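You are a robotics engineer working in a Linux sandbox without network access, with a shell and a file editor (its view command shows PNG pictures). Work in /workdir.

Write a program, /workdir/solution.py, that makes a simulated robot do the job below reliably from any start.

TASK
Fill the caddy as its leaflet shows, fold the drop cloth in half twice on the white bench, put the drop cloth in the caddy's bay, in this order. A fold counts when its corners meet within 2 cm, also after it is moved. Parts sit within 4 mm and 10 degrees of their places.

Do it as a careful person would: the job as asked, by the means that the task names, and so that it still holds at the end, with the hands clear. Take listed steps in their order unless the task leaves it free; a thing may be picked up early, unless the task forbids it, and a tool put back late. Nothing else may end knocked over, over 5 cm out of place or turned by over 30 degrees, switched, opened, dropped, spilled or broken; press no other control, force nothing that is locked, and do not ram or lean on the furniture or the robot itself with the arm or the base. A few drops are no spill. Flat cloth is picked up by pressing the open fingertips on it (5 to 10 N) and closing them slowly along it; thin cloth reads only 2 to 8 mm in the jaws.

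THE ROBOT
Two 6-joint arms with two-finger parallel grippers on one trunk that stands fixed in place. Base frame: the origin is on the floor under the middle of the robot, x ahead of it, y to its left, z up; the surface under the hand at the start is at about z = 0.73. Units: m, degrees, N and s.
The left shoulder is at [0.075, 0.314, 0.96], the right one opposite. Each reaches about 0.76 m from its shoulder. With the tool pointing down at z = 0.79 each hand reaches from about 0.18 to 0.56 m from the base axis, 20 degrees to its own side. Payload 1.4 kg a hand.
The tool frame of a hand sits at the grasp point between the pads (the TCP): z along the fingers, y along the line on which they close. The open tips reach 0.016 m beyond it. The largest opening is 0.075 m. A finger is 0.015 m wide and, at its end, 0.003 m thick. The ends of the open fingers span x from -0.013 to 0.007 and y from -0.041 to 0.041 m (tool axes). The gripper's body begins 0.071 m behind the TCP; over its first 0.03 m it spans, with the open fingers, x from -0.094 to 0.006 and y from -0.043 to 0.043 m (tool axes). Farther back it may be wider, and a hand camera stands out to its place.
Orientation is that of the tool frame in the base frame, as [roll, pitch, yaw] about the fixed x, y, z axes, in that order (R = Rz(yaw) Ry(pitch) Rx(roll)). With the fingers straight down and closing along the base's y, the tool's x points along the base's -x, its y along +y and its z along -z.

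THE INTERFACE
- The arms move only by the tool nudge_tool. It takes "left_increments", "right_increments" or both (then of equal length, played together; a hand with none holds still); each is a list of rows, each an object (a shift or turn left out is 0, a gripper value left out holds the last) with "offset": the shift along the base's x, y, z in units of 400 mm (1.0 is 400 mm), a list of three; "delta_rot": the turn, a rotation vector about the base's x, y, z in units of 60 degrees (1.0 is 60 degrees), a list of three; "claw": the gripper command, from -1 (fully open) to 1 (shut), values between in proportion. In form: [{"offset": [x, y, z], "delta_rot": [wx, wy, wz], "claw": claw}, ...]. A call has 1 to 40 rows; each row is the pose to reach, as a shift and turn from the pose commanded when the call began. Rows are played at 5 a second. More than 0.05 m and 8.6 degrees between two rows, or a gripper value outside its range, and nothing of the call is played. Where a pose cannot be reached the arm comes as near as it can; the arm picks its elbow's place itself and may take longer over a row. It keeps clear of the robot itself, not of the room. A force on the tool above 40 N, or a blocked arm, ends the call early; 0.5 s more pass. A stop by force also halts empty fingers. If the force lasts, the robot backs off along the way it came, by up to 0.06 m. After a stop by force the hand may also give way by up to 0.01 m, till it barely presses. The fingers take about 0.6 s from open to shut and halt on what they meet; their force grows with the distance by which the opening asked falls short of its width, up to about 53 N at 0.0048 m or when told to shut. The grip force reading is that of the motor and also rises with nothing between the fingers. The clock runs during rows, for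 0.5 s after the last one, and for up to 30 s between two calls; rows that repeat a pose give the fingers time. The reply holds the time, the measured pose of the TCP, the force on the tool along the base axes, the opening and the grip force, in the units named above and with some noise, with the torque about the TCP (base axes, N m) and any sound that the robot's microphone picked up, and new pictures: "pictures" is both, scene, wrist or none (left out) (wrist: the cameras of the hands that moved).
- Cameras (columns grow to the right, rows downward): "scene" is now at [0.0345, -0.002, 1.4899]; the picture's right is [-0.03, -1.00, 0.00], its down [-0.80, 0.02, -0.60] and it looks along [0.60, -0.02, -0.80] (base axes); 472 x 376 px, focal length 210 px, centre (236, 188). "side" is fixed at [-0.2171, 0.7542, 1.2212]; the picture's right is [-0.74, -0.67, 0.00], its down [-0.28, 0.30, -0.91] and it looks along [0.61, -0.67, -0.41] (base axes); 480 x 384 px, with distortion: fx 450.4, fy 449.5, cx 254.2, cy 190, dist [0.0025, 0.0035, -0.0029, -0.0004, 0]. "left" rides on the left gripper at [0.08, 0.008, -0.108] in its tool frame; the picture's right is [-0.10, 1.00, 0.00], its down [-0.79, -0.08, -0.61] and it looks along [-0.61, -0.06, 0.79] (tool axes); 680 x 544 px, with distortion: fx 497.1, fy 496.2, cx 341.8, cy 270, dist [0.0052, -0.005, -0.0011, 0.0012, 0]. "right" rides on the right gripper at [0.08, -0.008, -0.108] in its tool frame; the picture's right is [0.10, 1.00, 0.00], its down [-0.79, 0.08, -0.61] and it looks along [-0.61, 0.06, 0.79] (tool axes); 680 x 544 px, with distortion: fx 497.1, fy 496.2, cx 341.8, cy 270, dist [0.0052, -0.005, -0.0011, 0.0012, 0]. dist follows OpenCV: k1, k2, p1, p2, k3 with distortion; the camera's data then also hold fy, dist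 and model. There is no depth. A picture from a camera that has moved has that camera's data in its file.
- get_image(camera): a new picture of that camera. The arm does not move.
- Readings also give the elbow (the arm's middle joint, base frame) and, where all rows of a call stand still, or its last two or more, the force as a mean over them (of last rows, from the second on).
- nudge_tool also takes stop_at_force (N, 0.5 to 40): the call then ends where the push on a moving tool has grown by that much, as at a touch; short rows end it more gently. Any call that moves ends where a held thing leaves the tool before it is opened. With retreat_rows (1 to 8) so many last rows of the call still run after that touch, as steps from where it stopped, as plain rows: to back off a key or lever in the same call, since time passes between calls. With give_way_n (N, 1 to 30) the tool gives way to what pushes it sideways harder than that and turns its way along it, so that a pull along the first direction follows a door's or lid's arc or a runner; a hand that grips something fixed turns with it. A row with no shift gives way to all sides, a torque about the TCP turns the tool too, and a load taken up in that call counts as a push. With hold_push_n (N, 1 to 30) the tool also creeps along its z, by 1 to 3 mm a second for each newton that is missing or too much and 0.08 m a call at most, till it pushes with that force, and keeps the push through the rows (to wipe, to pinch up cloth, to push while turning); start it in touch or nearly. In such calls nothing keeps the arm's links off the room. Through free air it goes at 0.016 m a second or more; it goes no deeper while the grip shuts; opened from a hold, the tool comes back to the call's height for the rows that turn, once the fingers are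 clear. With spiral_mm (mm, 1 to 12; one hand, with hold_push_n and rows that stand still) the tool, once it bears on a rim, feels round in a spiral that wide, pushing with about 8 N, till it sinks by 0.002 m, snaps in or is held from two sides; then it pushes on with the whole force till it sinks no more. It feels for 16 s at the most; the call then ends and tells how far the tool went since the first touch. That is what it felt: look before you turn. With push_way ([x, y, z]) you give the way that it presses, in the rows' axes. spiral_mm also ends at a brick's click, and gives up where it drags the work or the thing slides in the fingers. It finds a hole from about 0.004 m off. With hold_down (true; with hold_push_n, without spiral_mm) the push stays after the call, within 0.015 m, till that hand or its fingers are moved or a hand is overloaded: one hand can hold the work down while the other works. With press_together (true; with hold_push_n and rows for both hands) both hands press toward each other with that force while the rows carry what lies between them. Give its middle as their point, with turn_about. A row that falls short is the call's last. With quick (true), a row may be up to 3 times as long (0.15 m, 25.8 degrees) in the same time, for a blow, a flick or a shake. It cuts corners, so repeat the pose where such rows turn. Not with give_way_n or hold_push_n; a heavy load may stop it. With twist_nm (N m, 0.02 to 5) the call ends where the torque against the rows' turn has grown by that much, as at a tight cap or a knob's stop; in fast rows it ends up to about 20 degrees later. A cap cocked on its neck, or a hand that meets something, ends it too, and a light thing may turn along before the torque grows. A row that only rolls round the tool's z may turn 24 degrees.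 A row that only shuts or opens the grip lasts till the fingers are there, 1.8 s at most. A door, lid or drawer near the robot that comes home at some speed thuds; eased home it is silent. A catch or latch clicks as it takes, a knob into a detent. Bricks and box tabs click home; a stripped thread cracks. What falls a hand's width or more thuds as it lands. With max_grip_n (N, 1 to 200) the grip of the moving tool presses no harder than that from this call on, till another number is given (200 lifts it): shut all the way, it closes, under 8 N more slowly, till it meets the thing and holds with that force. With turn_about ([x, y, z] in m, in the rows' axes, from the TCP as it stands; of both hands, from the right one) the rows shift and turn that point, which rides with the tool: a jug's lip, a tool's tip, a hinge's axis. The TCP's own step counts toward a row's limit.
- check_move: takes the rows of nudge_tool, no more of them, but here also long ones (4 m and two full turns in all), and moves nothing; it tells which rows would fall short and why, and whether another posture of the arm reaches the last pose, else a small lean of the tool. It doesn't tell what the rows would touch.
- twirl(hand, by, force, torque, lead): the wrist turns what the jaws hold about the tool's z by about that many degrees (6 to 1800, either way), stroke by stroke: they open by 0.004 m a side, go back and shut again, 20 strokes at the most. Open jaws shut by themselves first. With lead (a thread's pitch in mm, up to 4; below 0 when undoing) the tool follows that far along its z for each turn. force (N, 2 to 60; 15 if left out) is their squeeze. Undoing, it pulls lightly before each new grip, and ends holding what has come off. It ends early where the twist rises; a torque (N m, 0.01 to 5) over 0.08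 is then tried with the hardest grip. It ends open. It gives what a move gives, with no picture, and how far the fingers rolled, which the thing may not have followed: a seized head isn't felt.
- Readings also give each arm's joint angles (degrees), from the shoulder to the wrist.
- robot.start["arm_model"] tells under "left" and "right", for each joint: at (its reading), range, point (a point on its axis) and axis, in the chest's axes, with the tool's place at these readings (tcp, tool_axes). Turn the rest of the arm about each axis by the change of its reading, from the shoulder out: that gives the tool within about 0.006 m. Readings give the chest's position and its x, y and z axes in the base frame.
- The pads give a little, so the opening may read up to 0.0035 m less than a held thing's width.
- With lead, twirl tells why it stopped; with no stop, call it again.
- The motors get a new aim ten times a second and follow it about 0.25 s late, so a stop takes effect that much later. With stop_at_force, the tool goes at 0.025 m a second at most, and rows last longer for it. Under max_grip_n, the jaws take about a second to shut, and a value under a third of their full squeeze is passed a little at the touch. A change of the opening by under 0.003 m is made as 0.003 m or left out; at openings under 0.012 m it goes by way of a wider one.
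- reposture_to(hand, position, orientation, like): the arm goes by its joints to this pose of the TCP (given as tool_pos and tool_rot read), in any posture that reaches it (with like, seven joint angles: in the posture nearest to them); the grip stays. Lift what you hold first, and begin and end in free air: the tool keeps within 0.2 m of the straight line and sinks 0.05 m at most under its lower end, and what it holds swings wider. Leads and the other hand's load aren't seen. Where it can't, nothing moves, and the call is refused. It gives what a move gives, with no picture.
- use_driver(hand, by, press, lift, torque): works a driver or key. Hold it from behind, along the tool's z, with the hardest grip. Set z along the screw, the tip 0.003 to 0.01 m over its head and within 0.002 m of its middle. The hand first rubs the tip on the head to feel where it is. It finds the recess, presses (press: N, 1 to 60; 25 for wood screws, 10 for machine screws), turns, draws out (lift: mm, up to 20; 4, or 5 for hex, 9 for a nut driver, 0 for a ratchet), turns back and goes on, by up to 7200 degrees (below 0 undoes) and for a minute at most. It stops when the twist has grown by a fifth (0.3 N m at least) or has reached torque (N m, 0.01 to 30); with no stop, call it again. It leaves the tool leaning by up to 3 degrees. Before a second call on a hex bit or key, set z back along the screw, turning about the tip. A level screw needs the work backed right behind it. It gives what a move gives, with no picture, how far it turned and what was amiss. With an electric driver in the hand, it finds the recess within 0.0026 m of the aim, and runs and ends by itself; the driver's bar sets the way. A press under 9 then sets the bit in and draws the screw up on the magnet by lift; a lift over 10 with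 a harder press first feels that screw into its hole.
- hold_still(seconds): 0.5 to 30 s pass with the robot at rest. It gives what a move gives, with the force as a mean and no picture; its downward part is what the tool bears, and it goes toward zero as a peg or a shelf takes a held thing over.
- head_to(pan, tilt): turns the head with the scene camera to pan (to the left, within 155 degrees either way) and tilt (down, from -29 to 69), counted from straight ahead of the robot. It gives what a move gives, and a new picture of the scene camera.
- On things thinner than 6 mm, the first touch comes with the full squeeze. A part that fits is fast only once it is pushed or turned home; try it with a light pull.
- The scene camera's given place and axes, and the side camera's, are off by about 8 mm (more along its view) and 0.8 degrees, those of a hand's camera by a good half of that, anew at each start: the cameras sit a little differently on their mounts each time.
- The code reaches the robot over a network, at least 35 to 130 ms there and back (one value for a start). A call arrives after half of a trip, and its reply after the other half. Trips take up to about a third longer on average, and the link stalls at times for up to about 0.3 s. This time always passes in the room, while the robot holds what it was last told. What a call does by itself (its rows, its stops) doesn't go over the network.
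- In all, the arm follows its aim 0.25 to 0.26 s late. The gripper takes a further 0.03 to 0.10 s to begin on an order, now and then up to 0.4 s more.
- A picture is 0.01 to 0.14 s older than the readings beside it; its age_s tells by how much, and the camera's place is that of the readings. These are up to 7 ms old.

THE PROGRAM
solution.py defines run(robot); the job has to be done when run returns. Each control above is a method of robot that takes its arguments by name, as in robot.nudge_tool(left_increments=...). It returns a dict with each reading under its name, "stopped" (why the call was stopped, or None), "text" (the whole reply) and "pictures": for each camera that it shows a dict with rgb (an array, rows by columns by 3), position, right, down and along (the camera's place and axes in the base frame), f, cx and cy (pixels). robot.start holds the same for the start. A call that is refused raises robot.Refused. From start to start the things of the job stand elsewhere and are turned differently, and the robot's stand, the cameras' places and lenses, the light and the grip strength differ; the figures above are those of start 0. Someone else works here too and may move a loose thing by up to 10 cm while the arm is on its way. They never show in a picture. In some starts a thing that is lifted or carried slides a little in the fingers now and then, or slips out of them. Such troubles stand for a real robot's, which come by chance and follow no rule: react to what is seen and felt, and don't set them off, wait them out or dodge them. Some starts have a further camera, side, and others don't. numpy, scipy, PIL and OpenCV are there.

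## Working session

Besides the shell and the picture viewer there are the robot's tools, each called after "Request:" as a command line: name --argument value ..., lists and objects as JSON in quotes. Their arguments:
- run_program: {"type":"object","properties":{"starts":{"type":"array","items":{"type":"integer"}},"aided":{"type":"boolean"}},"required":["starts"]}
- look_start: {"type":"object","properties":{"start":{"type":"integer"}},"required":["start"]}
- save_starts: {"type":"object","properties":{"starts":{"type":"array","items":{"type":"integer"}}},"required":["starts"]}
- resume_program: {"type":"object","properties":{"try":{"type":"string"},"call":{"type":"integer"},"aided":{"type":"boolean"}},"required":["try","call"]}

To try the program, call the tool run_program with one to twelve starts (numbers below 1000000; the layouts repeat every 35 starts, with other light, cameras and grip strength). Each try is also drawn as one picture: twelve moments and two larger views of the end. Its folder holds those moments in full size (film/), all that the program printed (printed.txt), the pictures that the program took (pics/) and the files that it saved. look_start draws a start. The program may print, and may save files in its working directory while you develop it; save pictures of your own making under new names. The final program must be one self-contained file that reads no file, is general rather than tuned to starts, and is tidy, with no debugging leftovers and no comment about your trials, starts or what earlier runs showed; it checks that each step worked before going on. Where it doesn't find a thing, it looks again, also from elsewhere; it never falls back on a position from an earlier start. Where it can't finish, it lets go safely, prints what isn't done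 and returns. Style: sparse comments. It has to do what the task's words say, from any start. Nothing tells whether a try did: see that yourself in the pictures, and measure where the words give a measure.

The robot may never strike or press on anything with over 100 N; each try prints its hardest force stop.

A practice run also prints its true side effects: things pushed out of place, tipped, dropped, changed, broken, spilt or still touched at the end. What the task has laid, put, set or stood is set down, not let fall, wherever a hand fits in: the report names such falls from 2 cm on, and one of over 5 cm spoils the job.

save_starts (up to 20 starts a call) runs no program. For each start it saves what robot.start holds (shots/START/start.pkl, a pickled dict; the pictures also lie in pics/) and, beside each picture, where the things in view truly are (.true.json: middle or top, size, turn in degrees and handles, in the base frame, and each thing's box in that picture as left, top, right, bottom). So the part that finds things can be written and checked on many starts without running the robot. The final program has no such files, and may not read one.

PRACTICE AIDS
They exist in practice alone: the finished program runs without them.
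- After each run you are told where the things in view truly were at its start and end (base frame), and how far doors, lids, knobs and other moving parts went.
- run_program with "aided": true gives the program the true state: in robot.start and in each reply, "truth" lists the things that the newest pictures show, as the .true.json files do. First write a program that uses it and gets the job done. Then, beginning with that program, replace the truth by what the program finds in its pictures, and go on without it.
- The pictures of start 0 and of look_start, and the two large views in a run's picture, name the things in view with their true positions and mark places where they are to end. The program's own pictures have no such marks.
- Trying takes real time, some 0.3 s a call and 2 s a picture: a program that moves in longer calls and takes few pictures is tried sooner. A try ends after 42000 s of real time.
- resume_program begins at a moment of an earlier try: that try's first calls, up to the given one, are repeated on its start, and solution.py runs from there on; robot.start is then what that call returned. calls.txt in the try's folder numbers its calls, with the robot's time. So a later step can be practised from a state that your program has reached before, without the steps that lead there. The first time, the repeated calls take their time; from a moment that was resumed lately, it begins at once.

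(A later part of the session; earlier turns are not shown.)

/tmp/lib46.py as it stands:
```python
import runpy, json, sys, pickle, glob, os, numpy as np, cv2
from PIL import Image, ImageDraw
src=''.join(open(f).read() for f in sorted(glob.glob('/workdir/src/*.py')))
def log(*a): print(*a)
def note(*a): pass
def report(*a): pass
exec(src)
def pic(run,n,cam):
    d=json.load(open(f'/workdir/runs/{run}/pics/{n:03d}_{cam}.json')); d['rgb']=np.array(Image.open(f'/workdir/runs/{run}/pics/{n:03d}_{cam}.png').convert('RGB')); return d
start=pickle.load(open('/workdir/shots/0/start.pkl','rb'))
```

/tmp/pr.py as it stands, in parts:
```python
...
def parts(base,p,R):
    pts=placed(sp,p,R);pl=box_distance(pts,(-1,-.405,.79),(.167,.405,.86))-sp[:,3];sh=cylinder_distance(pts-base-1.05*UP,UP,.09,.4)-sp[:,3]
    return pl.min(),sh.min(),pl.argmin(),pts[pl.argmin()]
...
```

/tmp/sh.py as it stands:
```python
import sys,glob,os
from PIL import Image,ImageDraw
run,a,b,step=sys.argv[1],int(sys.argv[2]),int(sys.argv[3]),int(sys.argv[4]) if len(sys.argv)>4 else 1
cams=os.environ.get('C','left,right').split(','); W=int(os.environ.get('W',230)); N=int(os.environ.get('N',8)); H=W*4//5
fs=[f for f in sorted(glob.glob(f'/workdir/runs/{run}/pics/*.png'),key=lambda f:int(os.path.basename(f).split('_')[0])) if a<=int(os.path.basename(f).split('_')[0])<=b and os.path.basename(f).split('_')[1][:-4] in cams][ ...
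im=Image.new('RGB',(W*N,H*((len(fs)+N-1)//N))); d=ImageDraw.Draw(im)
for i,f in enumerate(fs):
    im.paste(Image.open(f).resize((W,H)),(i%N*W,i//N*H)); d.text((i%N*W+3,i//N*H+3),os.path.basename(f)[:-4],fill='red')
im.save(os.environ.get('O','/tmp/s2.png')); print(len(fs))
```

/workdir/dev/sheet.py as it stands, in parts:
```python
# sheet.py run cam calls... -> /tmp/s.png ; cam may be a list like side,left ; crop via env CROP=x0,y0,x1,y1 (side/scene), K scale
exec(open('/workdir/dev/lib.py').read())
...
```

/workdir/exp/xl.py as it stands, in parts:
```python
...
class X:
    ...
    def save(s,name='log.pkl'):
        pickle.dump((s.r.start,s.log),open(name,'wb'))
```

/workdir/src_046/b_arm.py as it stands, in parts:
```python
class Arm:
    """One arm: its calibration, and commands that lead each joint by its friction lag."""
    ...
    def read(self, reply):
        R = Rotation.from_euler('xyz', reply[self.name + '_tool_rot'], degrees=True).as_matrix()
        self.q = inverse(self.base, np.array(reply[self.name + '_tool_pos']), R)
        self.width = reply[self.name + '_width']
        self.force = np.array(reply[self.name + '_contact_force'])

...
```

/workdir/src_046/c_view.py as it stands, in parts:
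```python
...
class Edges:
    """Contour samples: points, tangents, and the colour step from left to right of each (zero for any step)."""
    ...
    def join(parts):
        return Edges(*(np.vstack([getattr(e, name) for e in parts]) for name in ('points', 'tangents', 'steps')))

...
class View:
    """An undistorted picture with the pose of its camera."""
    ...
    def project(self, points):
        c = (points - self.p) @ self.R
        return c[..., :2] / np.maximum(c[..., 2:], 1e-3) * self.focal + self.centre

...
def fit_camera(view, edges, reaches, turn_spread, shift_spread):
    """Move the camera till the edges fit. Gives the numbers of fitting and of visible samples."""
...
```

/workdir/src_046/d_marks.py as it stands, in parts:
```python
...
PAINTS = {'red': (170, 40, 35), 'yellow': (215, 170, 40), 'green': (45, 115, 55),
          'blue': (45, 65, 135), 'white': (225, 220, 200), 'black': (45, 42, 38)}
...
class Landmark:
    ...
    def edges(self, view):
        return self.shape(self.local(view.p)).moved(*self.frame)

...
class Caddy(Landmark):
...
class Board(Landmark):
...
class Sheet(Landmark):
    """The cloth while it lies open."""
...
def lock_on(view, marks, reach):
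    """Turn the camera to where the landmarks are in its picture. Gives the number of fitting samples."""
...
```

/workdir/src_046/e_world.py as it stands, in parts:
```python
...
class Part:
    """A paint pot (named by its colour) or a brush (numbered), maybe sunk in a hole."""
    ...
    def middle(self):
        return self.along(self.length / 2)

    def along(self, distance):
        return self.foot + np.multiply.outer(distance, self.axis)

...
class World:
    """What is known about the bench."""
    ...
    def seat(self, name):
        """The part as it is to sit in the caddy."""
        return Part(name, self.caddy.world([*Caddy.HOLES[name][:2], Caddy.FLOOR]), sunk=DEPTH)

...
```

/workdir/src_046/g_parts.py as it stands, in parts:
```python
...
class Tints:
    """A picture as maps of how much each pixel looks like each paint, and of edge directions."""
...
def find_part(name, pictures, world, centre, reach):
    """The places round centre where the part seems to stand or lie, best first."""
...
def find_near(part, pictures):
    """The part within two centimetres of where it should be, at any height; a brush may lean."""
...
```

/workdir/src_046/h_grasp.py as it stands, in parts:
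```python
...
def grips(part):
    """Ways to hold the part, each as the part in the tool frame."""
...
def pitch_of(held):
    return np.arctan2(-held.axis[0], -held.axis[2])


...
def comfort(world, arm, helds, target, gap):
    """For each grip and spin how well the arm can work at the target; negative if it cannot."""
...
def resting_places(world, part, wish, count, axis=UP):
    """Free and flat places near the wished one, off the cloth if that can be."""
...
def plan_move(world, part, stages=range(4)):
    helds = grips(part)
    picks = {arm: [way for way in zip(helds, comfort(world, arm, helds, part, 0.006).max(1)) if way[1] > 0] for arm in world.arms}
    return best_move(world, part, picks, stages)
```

View /tmp/s2.png

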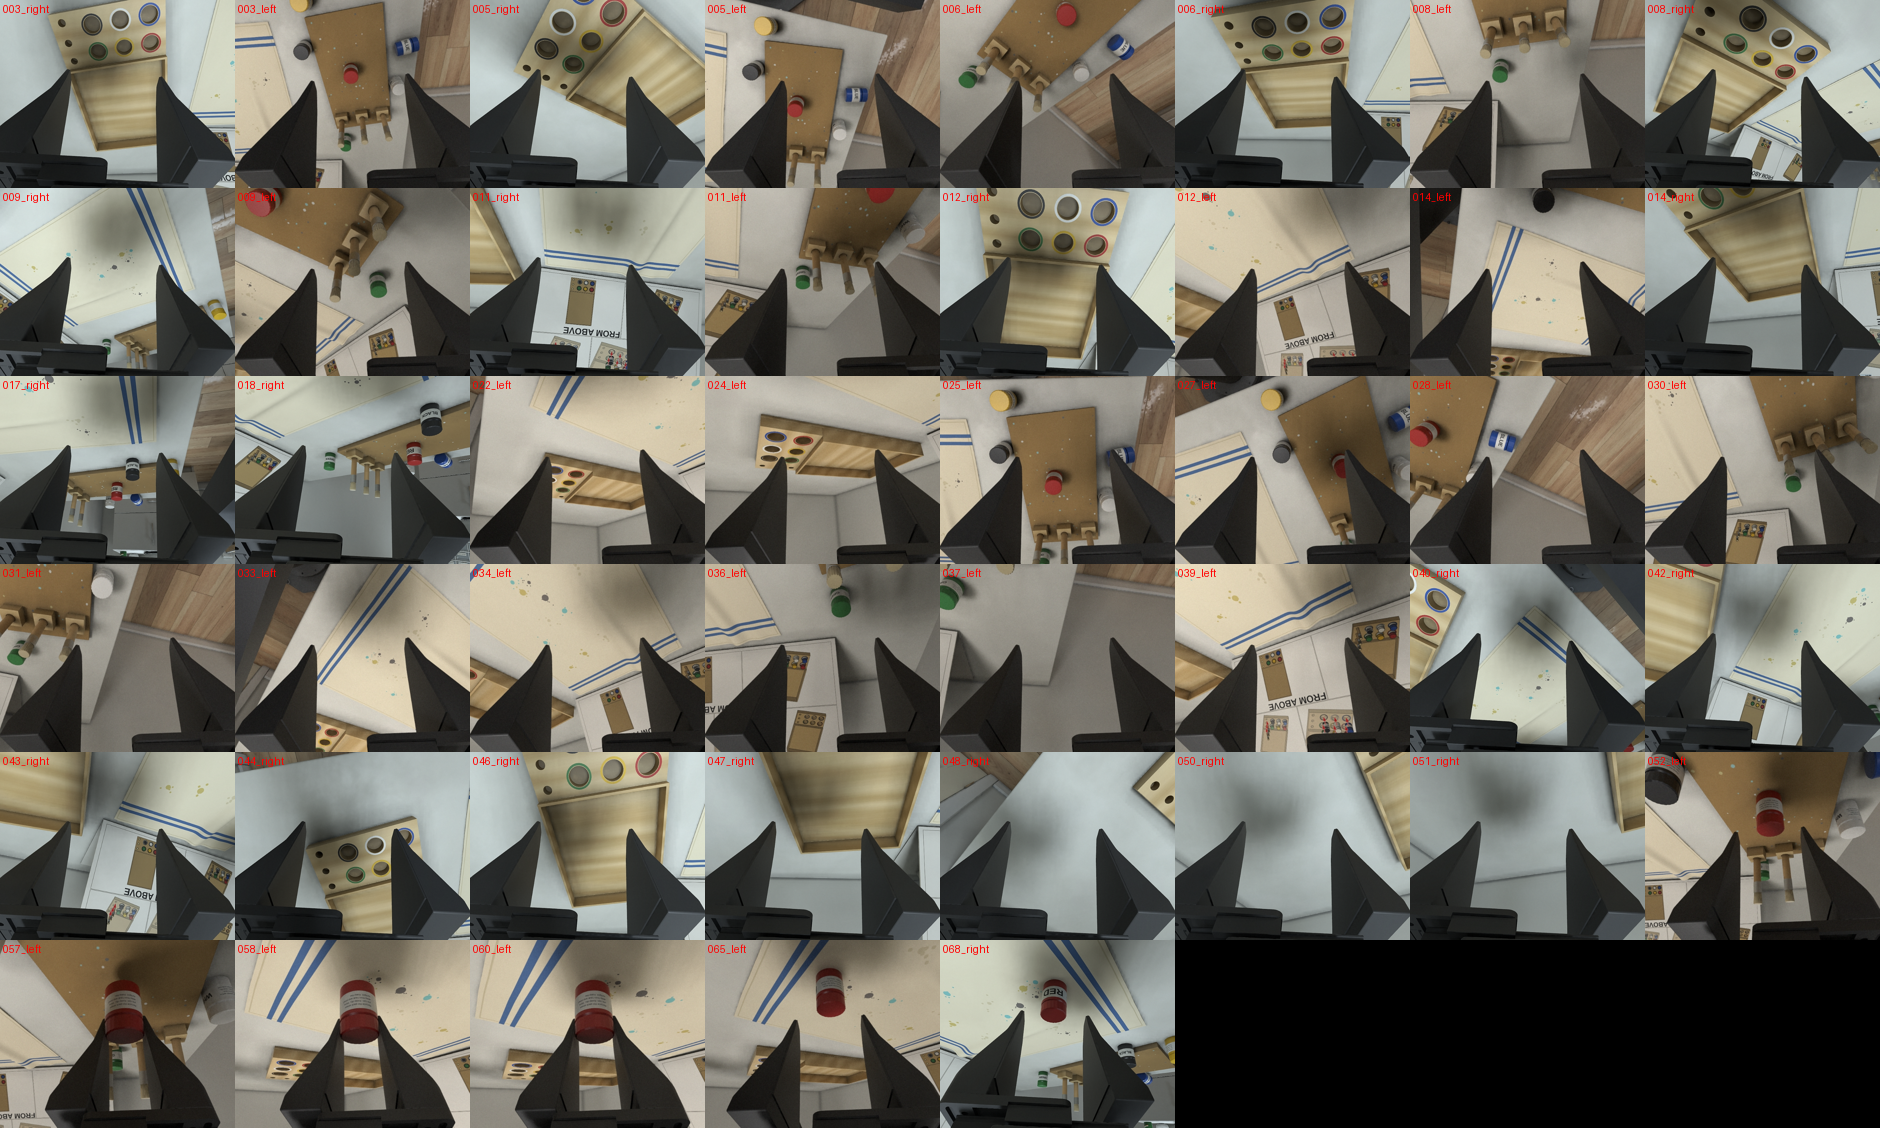

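View /tmp/s3.png

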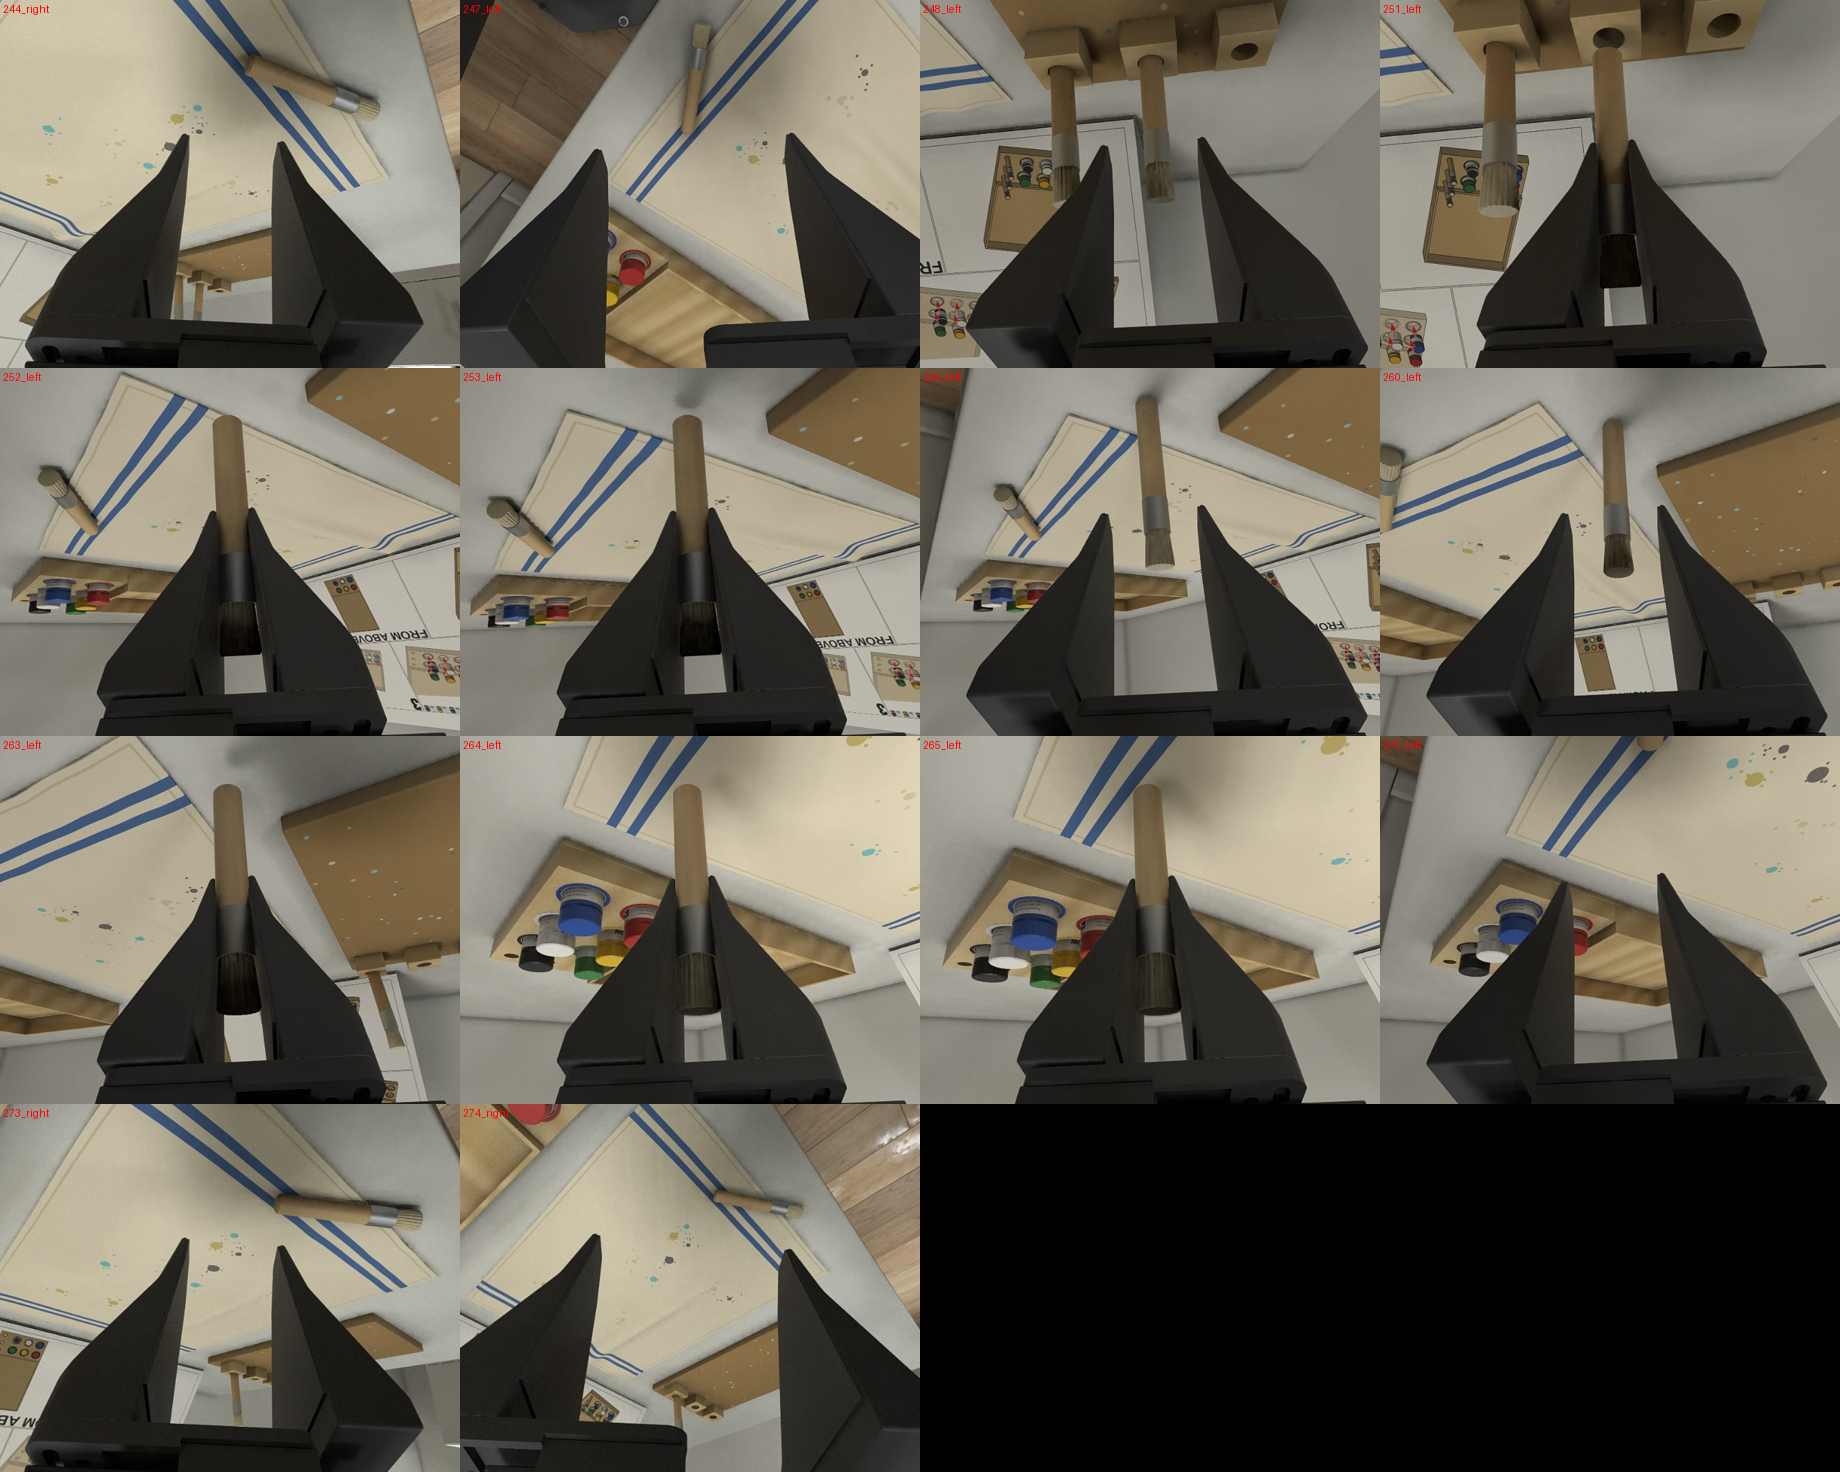

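```bash
cd /workdir && cat > /tmp/t31.py <<'E'
exec(open('/tmp/lib46.py').read())
arms=Arm('left',start),Arm('right',start)
w=World(Caddy([0.517,-0.329,radians(-83)]),Board([0.391,0.313,radians(-84)]),Sheet([0.455,0,0]),arms)
ims=[]
for n in (3,5,25,27,216,217):
    v=View(pic('046_start31',n,'left')); v.hidden[300:]=1
    ok=lock_on(v,w.landmarks,60)
    t=Tints(v,w); part=Part('yellow',[0.227,0.229,0.73]); uv=v.project(part.along(0.044))
    f=find_near(part,[t]); u,vv=uv.round().astype(int)
    fs=find_part('yellow',[t],w,part.middle,0.1)
    print(n,ok,uv.round(),'score %.2f'%f.score,f.middle.round(3),f.axis.round(2),'map',t.maps['yellow'][max(vv,0),u],v.image[max(vv,0),u],[(round(x.score,2),x.middle.round(3)) for x in fs[:1]])
    ims.append(np.vstack([v.image.astype(np.uint8)[:220,:340],np.repeat(t.maps['yellow'][:220,:340,None],3,2)]))
Image.fromarray(np.hstack(ims)).save('/tmp/s.png')
E
python /tmp/t31.py &
cat > /tmp/t33.py <<'E'
exec(open('/tmp/lib46.py').read())
arms=Arm('left',start),Arm('right',start)
w=World(Caddy([0.491,-0.246,radians(-94)]),Board([0.523,0.312,radians(-90)]),Sheet([0.499,0.05,0.01]),arms)
w.done=set(PAINTS); w.parts.update({n:w.seat(n) for n in PAINTS})
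part=w.parts[0]
for i in range(4):
    m=plan_move(w,part); print(m and (round(m.worth,3),m.arm.name,np.degrees(pitch_of(m.held)).round(),m.target.foot,m.target.axis))
    if not m or m.target.sunk: break
    part=w.parts[0]=m.target
print([p.foot.round(3).tolist() for p in resting_places(w,part,np.array([0.33,0,0]),14)])
w.parts.pop(0)
for spot in [(0.33,0.2125),(0.33,0.225),(0.31,0.22),(0.29,0.2),(0.28,0.15),(0.28,0.1),(0.28,0.0),(0.28,-0.05),(0.33,-0.12),(0.31,-0.12),(0.4,-0.12),(0.45,-0.17)]:
    part=Part(0,[*spot,0.73+0.006*(spot[1]<-0.15)]); helds=grips(part)
    out=[]
    for arm in arms:
        c=comfort(w,arm,helds,part,0.006).max(1); ps=[round(np.degrees(pitch_of(h))) for h,x in zip(helds,c) if x>0]
        out.append((arm.name,ps and (min(ps),max(ps)),c.max().round(3)))
    m=plan_move(w,part,range(1)); print(spot,out,m and (round(m.worth,3),np.degrees(pitch_of(m.held)).round()))
E
python /tmp/t33.py > /tmp/t33.txt; wait; cat /tmp/t33.txt; for s in 32 49; do ls runs/046_start$s/pics/*.png | xargs -n1 basename | sort -n | tail -32 | sed 's/.png//' | tr '\n' ' '; echo; done
```

```text
(np.float64(0.019), 'left', np.float64(40.0), array([0.33 , 0.225, 0.73 ]), array([0., 0., 1.]))
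(np.float64(0.028), 'left', np.float64(25.0), array([0.33 , 0.   , 0.731]), array([0., 0., 1.]))
(np.float64(0.034), 'right', np.float64(25.0), array([ 0.39044163, -0.32217095,  0.736     ]), array([0., 0., 1.]))
[[0.33, 0.225, 0.73], [0.33, 0.0, 0.731], [0.355, -0.038, 0.731], [0.368, 0.025, 0.731], [0.33, 0.05, 0.731], [0.392, -0.012, 0.731], [0.368, 0.075, 0.731], [0.392, -0.062, 0.731], [0.405, 0.05, 0.731], [0.33, 0.1, 0.731], [0.43, 0.012, 0.731], [0.43, -0.038, 0.731], [0.405, 0.1, 0.731], [0.368, 0.125, 0.731]]
(0.33, 0.2125) [('left', (-60, 60), np.float64(0.036)), ('right', (-45, 60), np.float64(0.026))] (np.float64(0.026), np.float64(35.0))
(0.33, 0.225) [('left', (-60, 60), np.float64(0.036)), ('right', (-40, 60), np.float64(0.025))] (np.float64(0.025), np.float64(35.0))
(0.31, 0.22) [('left', (-60, 60), np.float64(0.036)), ('right', (25, 60), np.float64(0.026))] (np.float64(0.026), np.float64(35.0))
(0.29, 0.2) [('left', (-60, 60), np.float64(0.036)), ('right', (-60, 60), np.float64(0.028))] (np.float64(0.028), np.float64(25.0))
(0.28, 0.15) [('left', (-60, 60), np.float64(0.036)), ('right', (-60, 60), np.float64(0.032))] (np.float64(0.032), np.float64(25.0))
(0.28, 0.1) [('left', (-60, 60), np.float64(0.036)), ('right', (-60, 60), np.float64(0.035))] (np.float64(0.034), np.float64(25.0))
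(0.28, 0.0) [('left', (-60, 60), np.float64(0.036)), ('right', (-60, 60), np.float64(0.036))] (np.float64(0.034), np.float64(25.0))
(0.28, -0.05) [('left', (-60, 60), np.float64(0.036)), ('right', (-45, 60), np.float64(0.036))] (np.float64(0.034), np.float64(25.0))
(0.33, -0.12) [('left', (-60, 60), np.float64(0.034)), ('right', (-60, 60), np.float64(0.035))] (np.float64(0.034), np.float64(25.0))
(0.31, -0.12) [('left', (-60, 60), np.float64(0.034)), ('right', (-55, 60), np.float64(0.036))] (np.float64(0.034), np.float64(25.0))
(0.4, -0.12) [('left', (-60, 60), np.float64(0.033)), ('right', (-60, 60), np.float64(0.036))] (np.float64(0.034), np.float64(25.0))
(0.45, -0.17) [('left', (35, 60), np.float64(0.029)), ('right', (-60, 60), np.float64(0.036))] (np.float64(0.034), np.float64(25.0))
304_left 307_left 308_left 310_left 315_left 317_right 320_right 321_right 322_right 323_right 324_right 325_right 331_right 332_right 333_scene 335_scene 336_left 336_right 344_left 351_left 356_right 364_right 371_right 377_right 389_left 396_right 401_left 407_left 413_left 426_scene 434_right 458_right 
270_right 271_right 272_right 278_right 279_left 282_left 283_left 285_left 290_left 292_right 296_right 297_right 298_right 300_right 301_right 306_right 307_right 308_scene 310_scene 311_left 311_right 319_left 323_right 330_right 338_right 350_left 358_right 361_left 368_left 383_scene 391_right 410_right 
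Traceback (most recent call last):
  File "/tmp/t31.py", line 7, in <module>
    ok=lock_on(v,w.landmarks,60)
  File "<string>", line 781, in lock_on
  File "<string>", line 434, in place
  File "<string>", line 431, in tool
AttributeError: 'NoneType' object has no attribute 'pose'
```

View /tmp/s.png

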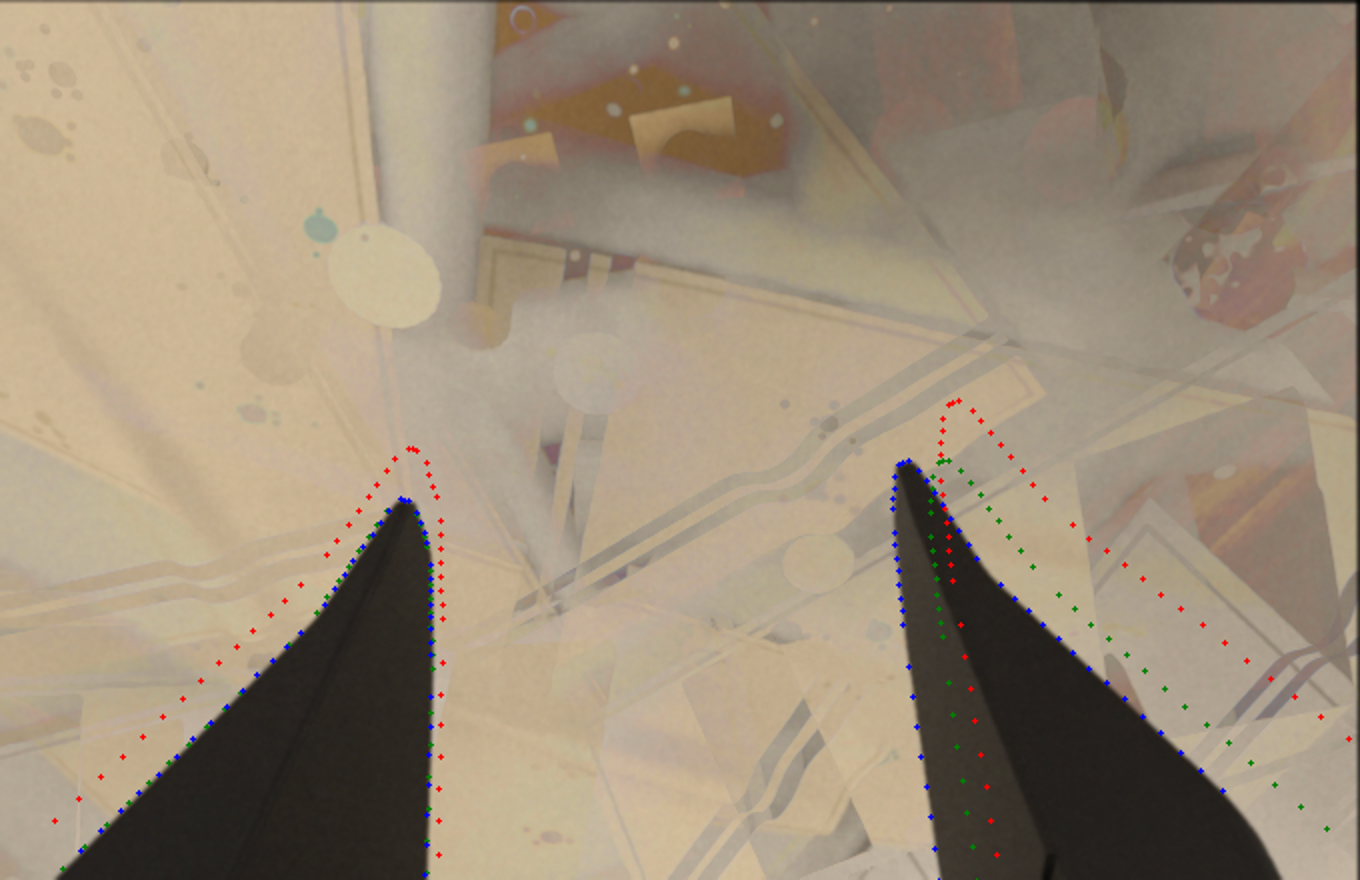

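```bash
cd /workdir && cat > /tmp/t31.py <<'E'
exec(open('/tmp/lib46.py').read())
arms=Arm('left',start),Arm('right',start)
w=World(Caddy([0.517,-0.329,radians(-83)]),Board([0.391,0.313,radians(-84)]),Sheet([0.455,0,0]),arms)
ims=[]
for n in (5,25,27,216,217):
    v=View(pic('046_start31',n,'left')); v.hidden[300:]=1
    e=Edges.join([m.edges(v) for m in (w.board,w.sheet)])
    ok=fit_camera(v,e,(45,30,20,12,8,5,3,2),0.05,0.01)
    t=Tints(v,w); part=Part('yellow',[0.227,0.229,0.73]); uv=v.project(part.along(0.044))
    f=find_near(part,[t]); u,vv=uv.round().astype(int)
    fs=find_part('yellow',[t],w,part.middle,0.1)
    print(n,ok,uv.round(),'score %.2f q %.2f'%(f.score,f.quality),f.middle.round(3),f.axis.round(2),'map',t.maps['yellow'][max(vv,0),u],v.image[max(vv,0),u],[(round(x.score,2),x.middle.round(3)) for x in fs[:1]])
    ims.append(np.vstack([v.image.astype(np.uint8)[:220,:340],np.repeat(t.maps['yellow'][:220,:340,None],3,2)]))
Image.fromarray(np.hstack(ims)).save('/tmp/s.png')
E
python /tmp/t31.py; O=/tmp/s2.png W=470 N=4 python /tmp/sh.py 046_start32 377 460 1;  O=/tmp/s3.png W=470 N=2 python /tmp/sh.py 046_start49 350 460 1; sed -n '/^class Sheet/,/^def lock_on/p' src/d_marks.py | head -190
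```

```text
5 (np.int64(39), np.int64(60)) [168.  73.] score 0.02 q 0.38 [0.228 0.237 0.772] [-0.02 -0.01  1.  ] map 0 [211.26472  179.69061  109.978645] []
25 (np.int64(29), np.int64(63)) [171.  71.] score 0.03 q 0.41 [0.228 0.232 0.75 ] [-0.02  0.01  1.  ] map 0 [204.44733 173.74799 104.97302] []
27 (np.int64(48), np.int64(99)) [276.  70.] score 0.03 q 0.31 [0.225 0.232 0.744] [ 0.   -0.01  1.  ] map 0 [194.0728   163.08865   91.816216] []
216 (np.int64(34), np.int64(66)) [172.  72.] score 0.03 q 0.58 [0.227 0.228 0.752] [0.02 0.04 1.  ] map 0 [186.63762 158.01085  94.19361] []
217 (np.int64(58), np.int64(99)) [282.  70.] score 0.03 q 0.33 [0.226 0.235 0.773] [-0. -0.  1.] map 0 [181.93587 153.89508  87.54405] []
8
6
class Sheet(Landmark):
    """The cloth while it lies open."""
    HALF, STRIPES = np.array([0.1995, 0.1472]), [(0.0276, 0.034), (0.0416, 0.048)]
    SPOTS = [(-109.3, -24.4, 3.1, TEAL), (-93, -3.6, 2.6, GREY), (-89, -24.7, 5.2, OCHRE), (-73.5, 102.3, 3, GREY),
             (-59.4, -2.5, 5.7, GREY), (-21.6, 6.9, 4.8, TEAL), (6.7, -75.2, 4.4, TEAL), (82.5, -29.8, 5.4, OCHRE), (96.7, -83.4, 4.4, OCHRE)]

    def spots(self, count=9, origin=0.0015 * UP):
        """The paint spots printed on the cloth."""
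        return Edges.join([Edges.circle(np.array([x, y, 0]) / 1000 + origin, radius / 1000, 12, CREAM - paint)
                           for x, y, radius, paint in self.SPOTS[:count]])

    def lines(self, eye):
        x, y = self.HALF
        far = eye[2] > 0.6
        parts = box_outline(eye, (-x, -y, 0.001), (x, y, 0.001), CLOTH_EDGE, 0.03 if far else 0.015)
        step = (60, 35, -10) if far else CREAM - STRIPE
        for outer, inner in [(0.0276, 0.048)] if far else self.STRIPES:
            for low, high in ((x - inner, x - outer), (outer - x, inner - x)):
                parts += stripe_outline(eye, (low, -y, 0.0015), (high, y, 0.0015), step, 0.01 if far else 0.024)
        return Edges.join(parts)

    def shape(self, eye):
        return self.lines(eye) if eye[2] > 0.6 else Edges.join([self.lines(eye), self.spots()])


class Half(Sheet):
    """The cloth folded once, from the middle of its open edge; x runs to the crease."""

    def spots(self):
        return super().spots(6, (self.HALF[0], 0, 0.004))

    def lines(self, eye):
        length, y = self.HALF
        parts = box_outline(eye, (0, -y, 0.001), (length - 0.004, y, 0.0035), CLOTH_EDGE, 0.015)
        for low, high in self.STRIPES:
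            parts += stripe_outline(eye, (low, -y, 0.0035), (high, y, 0.0035), CREAM - STRIPE, 0.012)
        return Edges.join(parts)


class Quarter(Landmark):
    """The corners of the cloth folded twice; x runs to the first crease and y to the second."""

    def __init__(self, place, floor=0):
        super().__init__(place)
        self.floor = floor

    def shape(self, eye):
        low, top, step = self.floor + 0.003, self.floor + 0.007, (-30, -45, -55) if self.floor else CLOTH_EDGE
        parts = [Edges.line((0, 0, low), (0.12, 0, low), 24, step), Edges.line((0, 0.06, low), (0, 0, low), 14, step)]
        for near, far in Sheet.STRIPES:
            end, outer, _, inner, tip, *_ = stripe_outline(eye, (near, 0, top), (far, 0.045, top), CREAM - STRIPE, 0.005)
            parts += [end, outer, inner] + [tip] * 4
        return Edges.join(parts)


class Patch(Landmark):
    """The cloth's lines close to a point, and its spots some way round it."""

    def __init__(self, cloth, view, centre):
        super().__init__(cloth.place)
        self.near = Edges.join([edges[norm(edges.points - cloth.local(centre), axis=1) < reach]
                                for edges, reach in ((cloth.lines(cloth.local(view.p)), 0.06), (cloth.spots(), 0.17))])

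    def shape(self, eye):
        return self.near


def sweep(mark, views, reach, step, yaws, gap):
    """For each yaw the best score and place on a grid round the landmark, best first."""
    shifts, places = grid(reach, step), []
    for yaw in yaws:
        trial = mark.shifted([0, 0, yaw])
        score = sum(view.support(trial.edges(view), shifts, gap) for view in views)
        places.append((score.max(), trial.shifted(shifts[score.argmax()])))
    return sorted(places, key=lambda found: -found[0])


def find_landmark(guess, view, yaws):
    """Search the head camera's picture. Gives the landmark and the share of its outline that fits."""
    rough = sweep(guess, [view], 0.21, 0.01, yaws, 2.5)[:6]
    score, mark = max((sweep(mark, [view], 0.015, 0.003, radians(np.arange(-4, 5)), 1.5)[0] for _, mark in rough),
                      key=lambda found: found[0])
    return mark, score / len(mark.edges(view).points)


def follow_landmark(mark, view, yaws):
    """The landmark at its new place if the head camera's picture shows that it has been moved."""
    found, share = find_landmark(mark, view, yaws)
    stayed = sweep(mark, [view], 0.024, 0.003, radians(np.arange(-4, 5)), 1.5)[0][0] / len(mark.edges(view).points)
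    log('   follow', type(mark).__name__, (1000 * (found.place - mark.place)).round(), '%.2f %.2f' % (share, stayed))  #D
    return found if share > max(0.4, 1.2 * stayed) else mark


def adjust(sightings, arms, landmarks, scale):
    """Fit the arms' calibrations and the landmarks' places to all matched edges together."""
    views = list({id(s[0]): s[0] for s in sightings}.values())
    blocks = [(arm, name, spread) for arm in arms for name, spread in
              (('offsets', radians([3] * 6)), ('shift', [0.012] * 3), ('tilt', [0.004, 0.004, 0.0001]))]
    blocks += [(mark, 'place', [0.015, 0.015, 0.03]) for mark in landmarks]
    blocks += [(view, 'play', radians([0.15] * 6)) for view in views]
    spread = np.concatenate([block[2] for block in blocks])
    ends = np.cumsum([len(block[2]) for block in blocks])
    at = {(id(owner), name): slice(end - len(size), end) for (owner, name, size), end in zip(blocks, ends)}
    for _ in range(3):
        residuals, jacobians = [], []
        for view, mark, local, pixels, normal in sightings:
            points = mark.world(local)
            residual, gradient = view.misfit(points, pixels, normal)
            _, _, origins, axes = view.arm.chain(view.q + view.play)
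            by_joint = np.stack([-np.cross(points - o, gradient) @ a for o, a in zip(origins, axes)], 1)
            J = np.zeros((len(points), len(spread)))
            J[:, at[id(view.arm), 'offsets']] = J[:, at[id(view), 'play']] = by_joint
            J[:, at[id(view.arm), 'shift']] = -gradient
            J[:, at[id(view.arm), 'tilt']] = -np.cross(points - origins[1], gradient)
            J[:, at[id(mark), 'place']] = twist_jacobian(points, gradient, mark.frame[0])[:, [3, 4, 2]]
            residuals.append(residual)
            jacobians.append(J)
        state = np.concatenate([getattr(owner, name) - (owner.prior if name == 'place' else 0) for owner, name, _ in blocks])
        step = robust_step(np.concatenate(residuals), np.vstack(jacobians), scale, state, spread)
        for owner, name, _ in blocks:
            setattr(owner, name, getattr(owner, name) + step[at[id(owner), name]])
        for view in views:
            view.place()


def lock_on(view, marks, reach):
```

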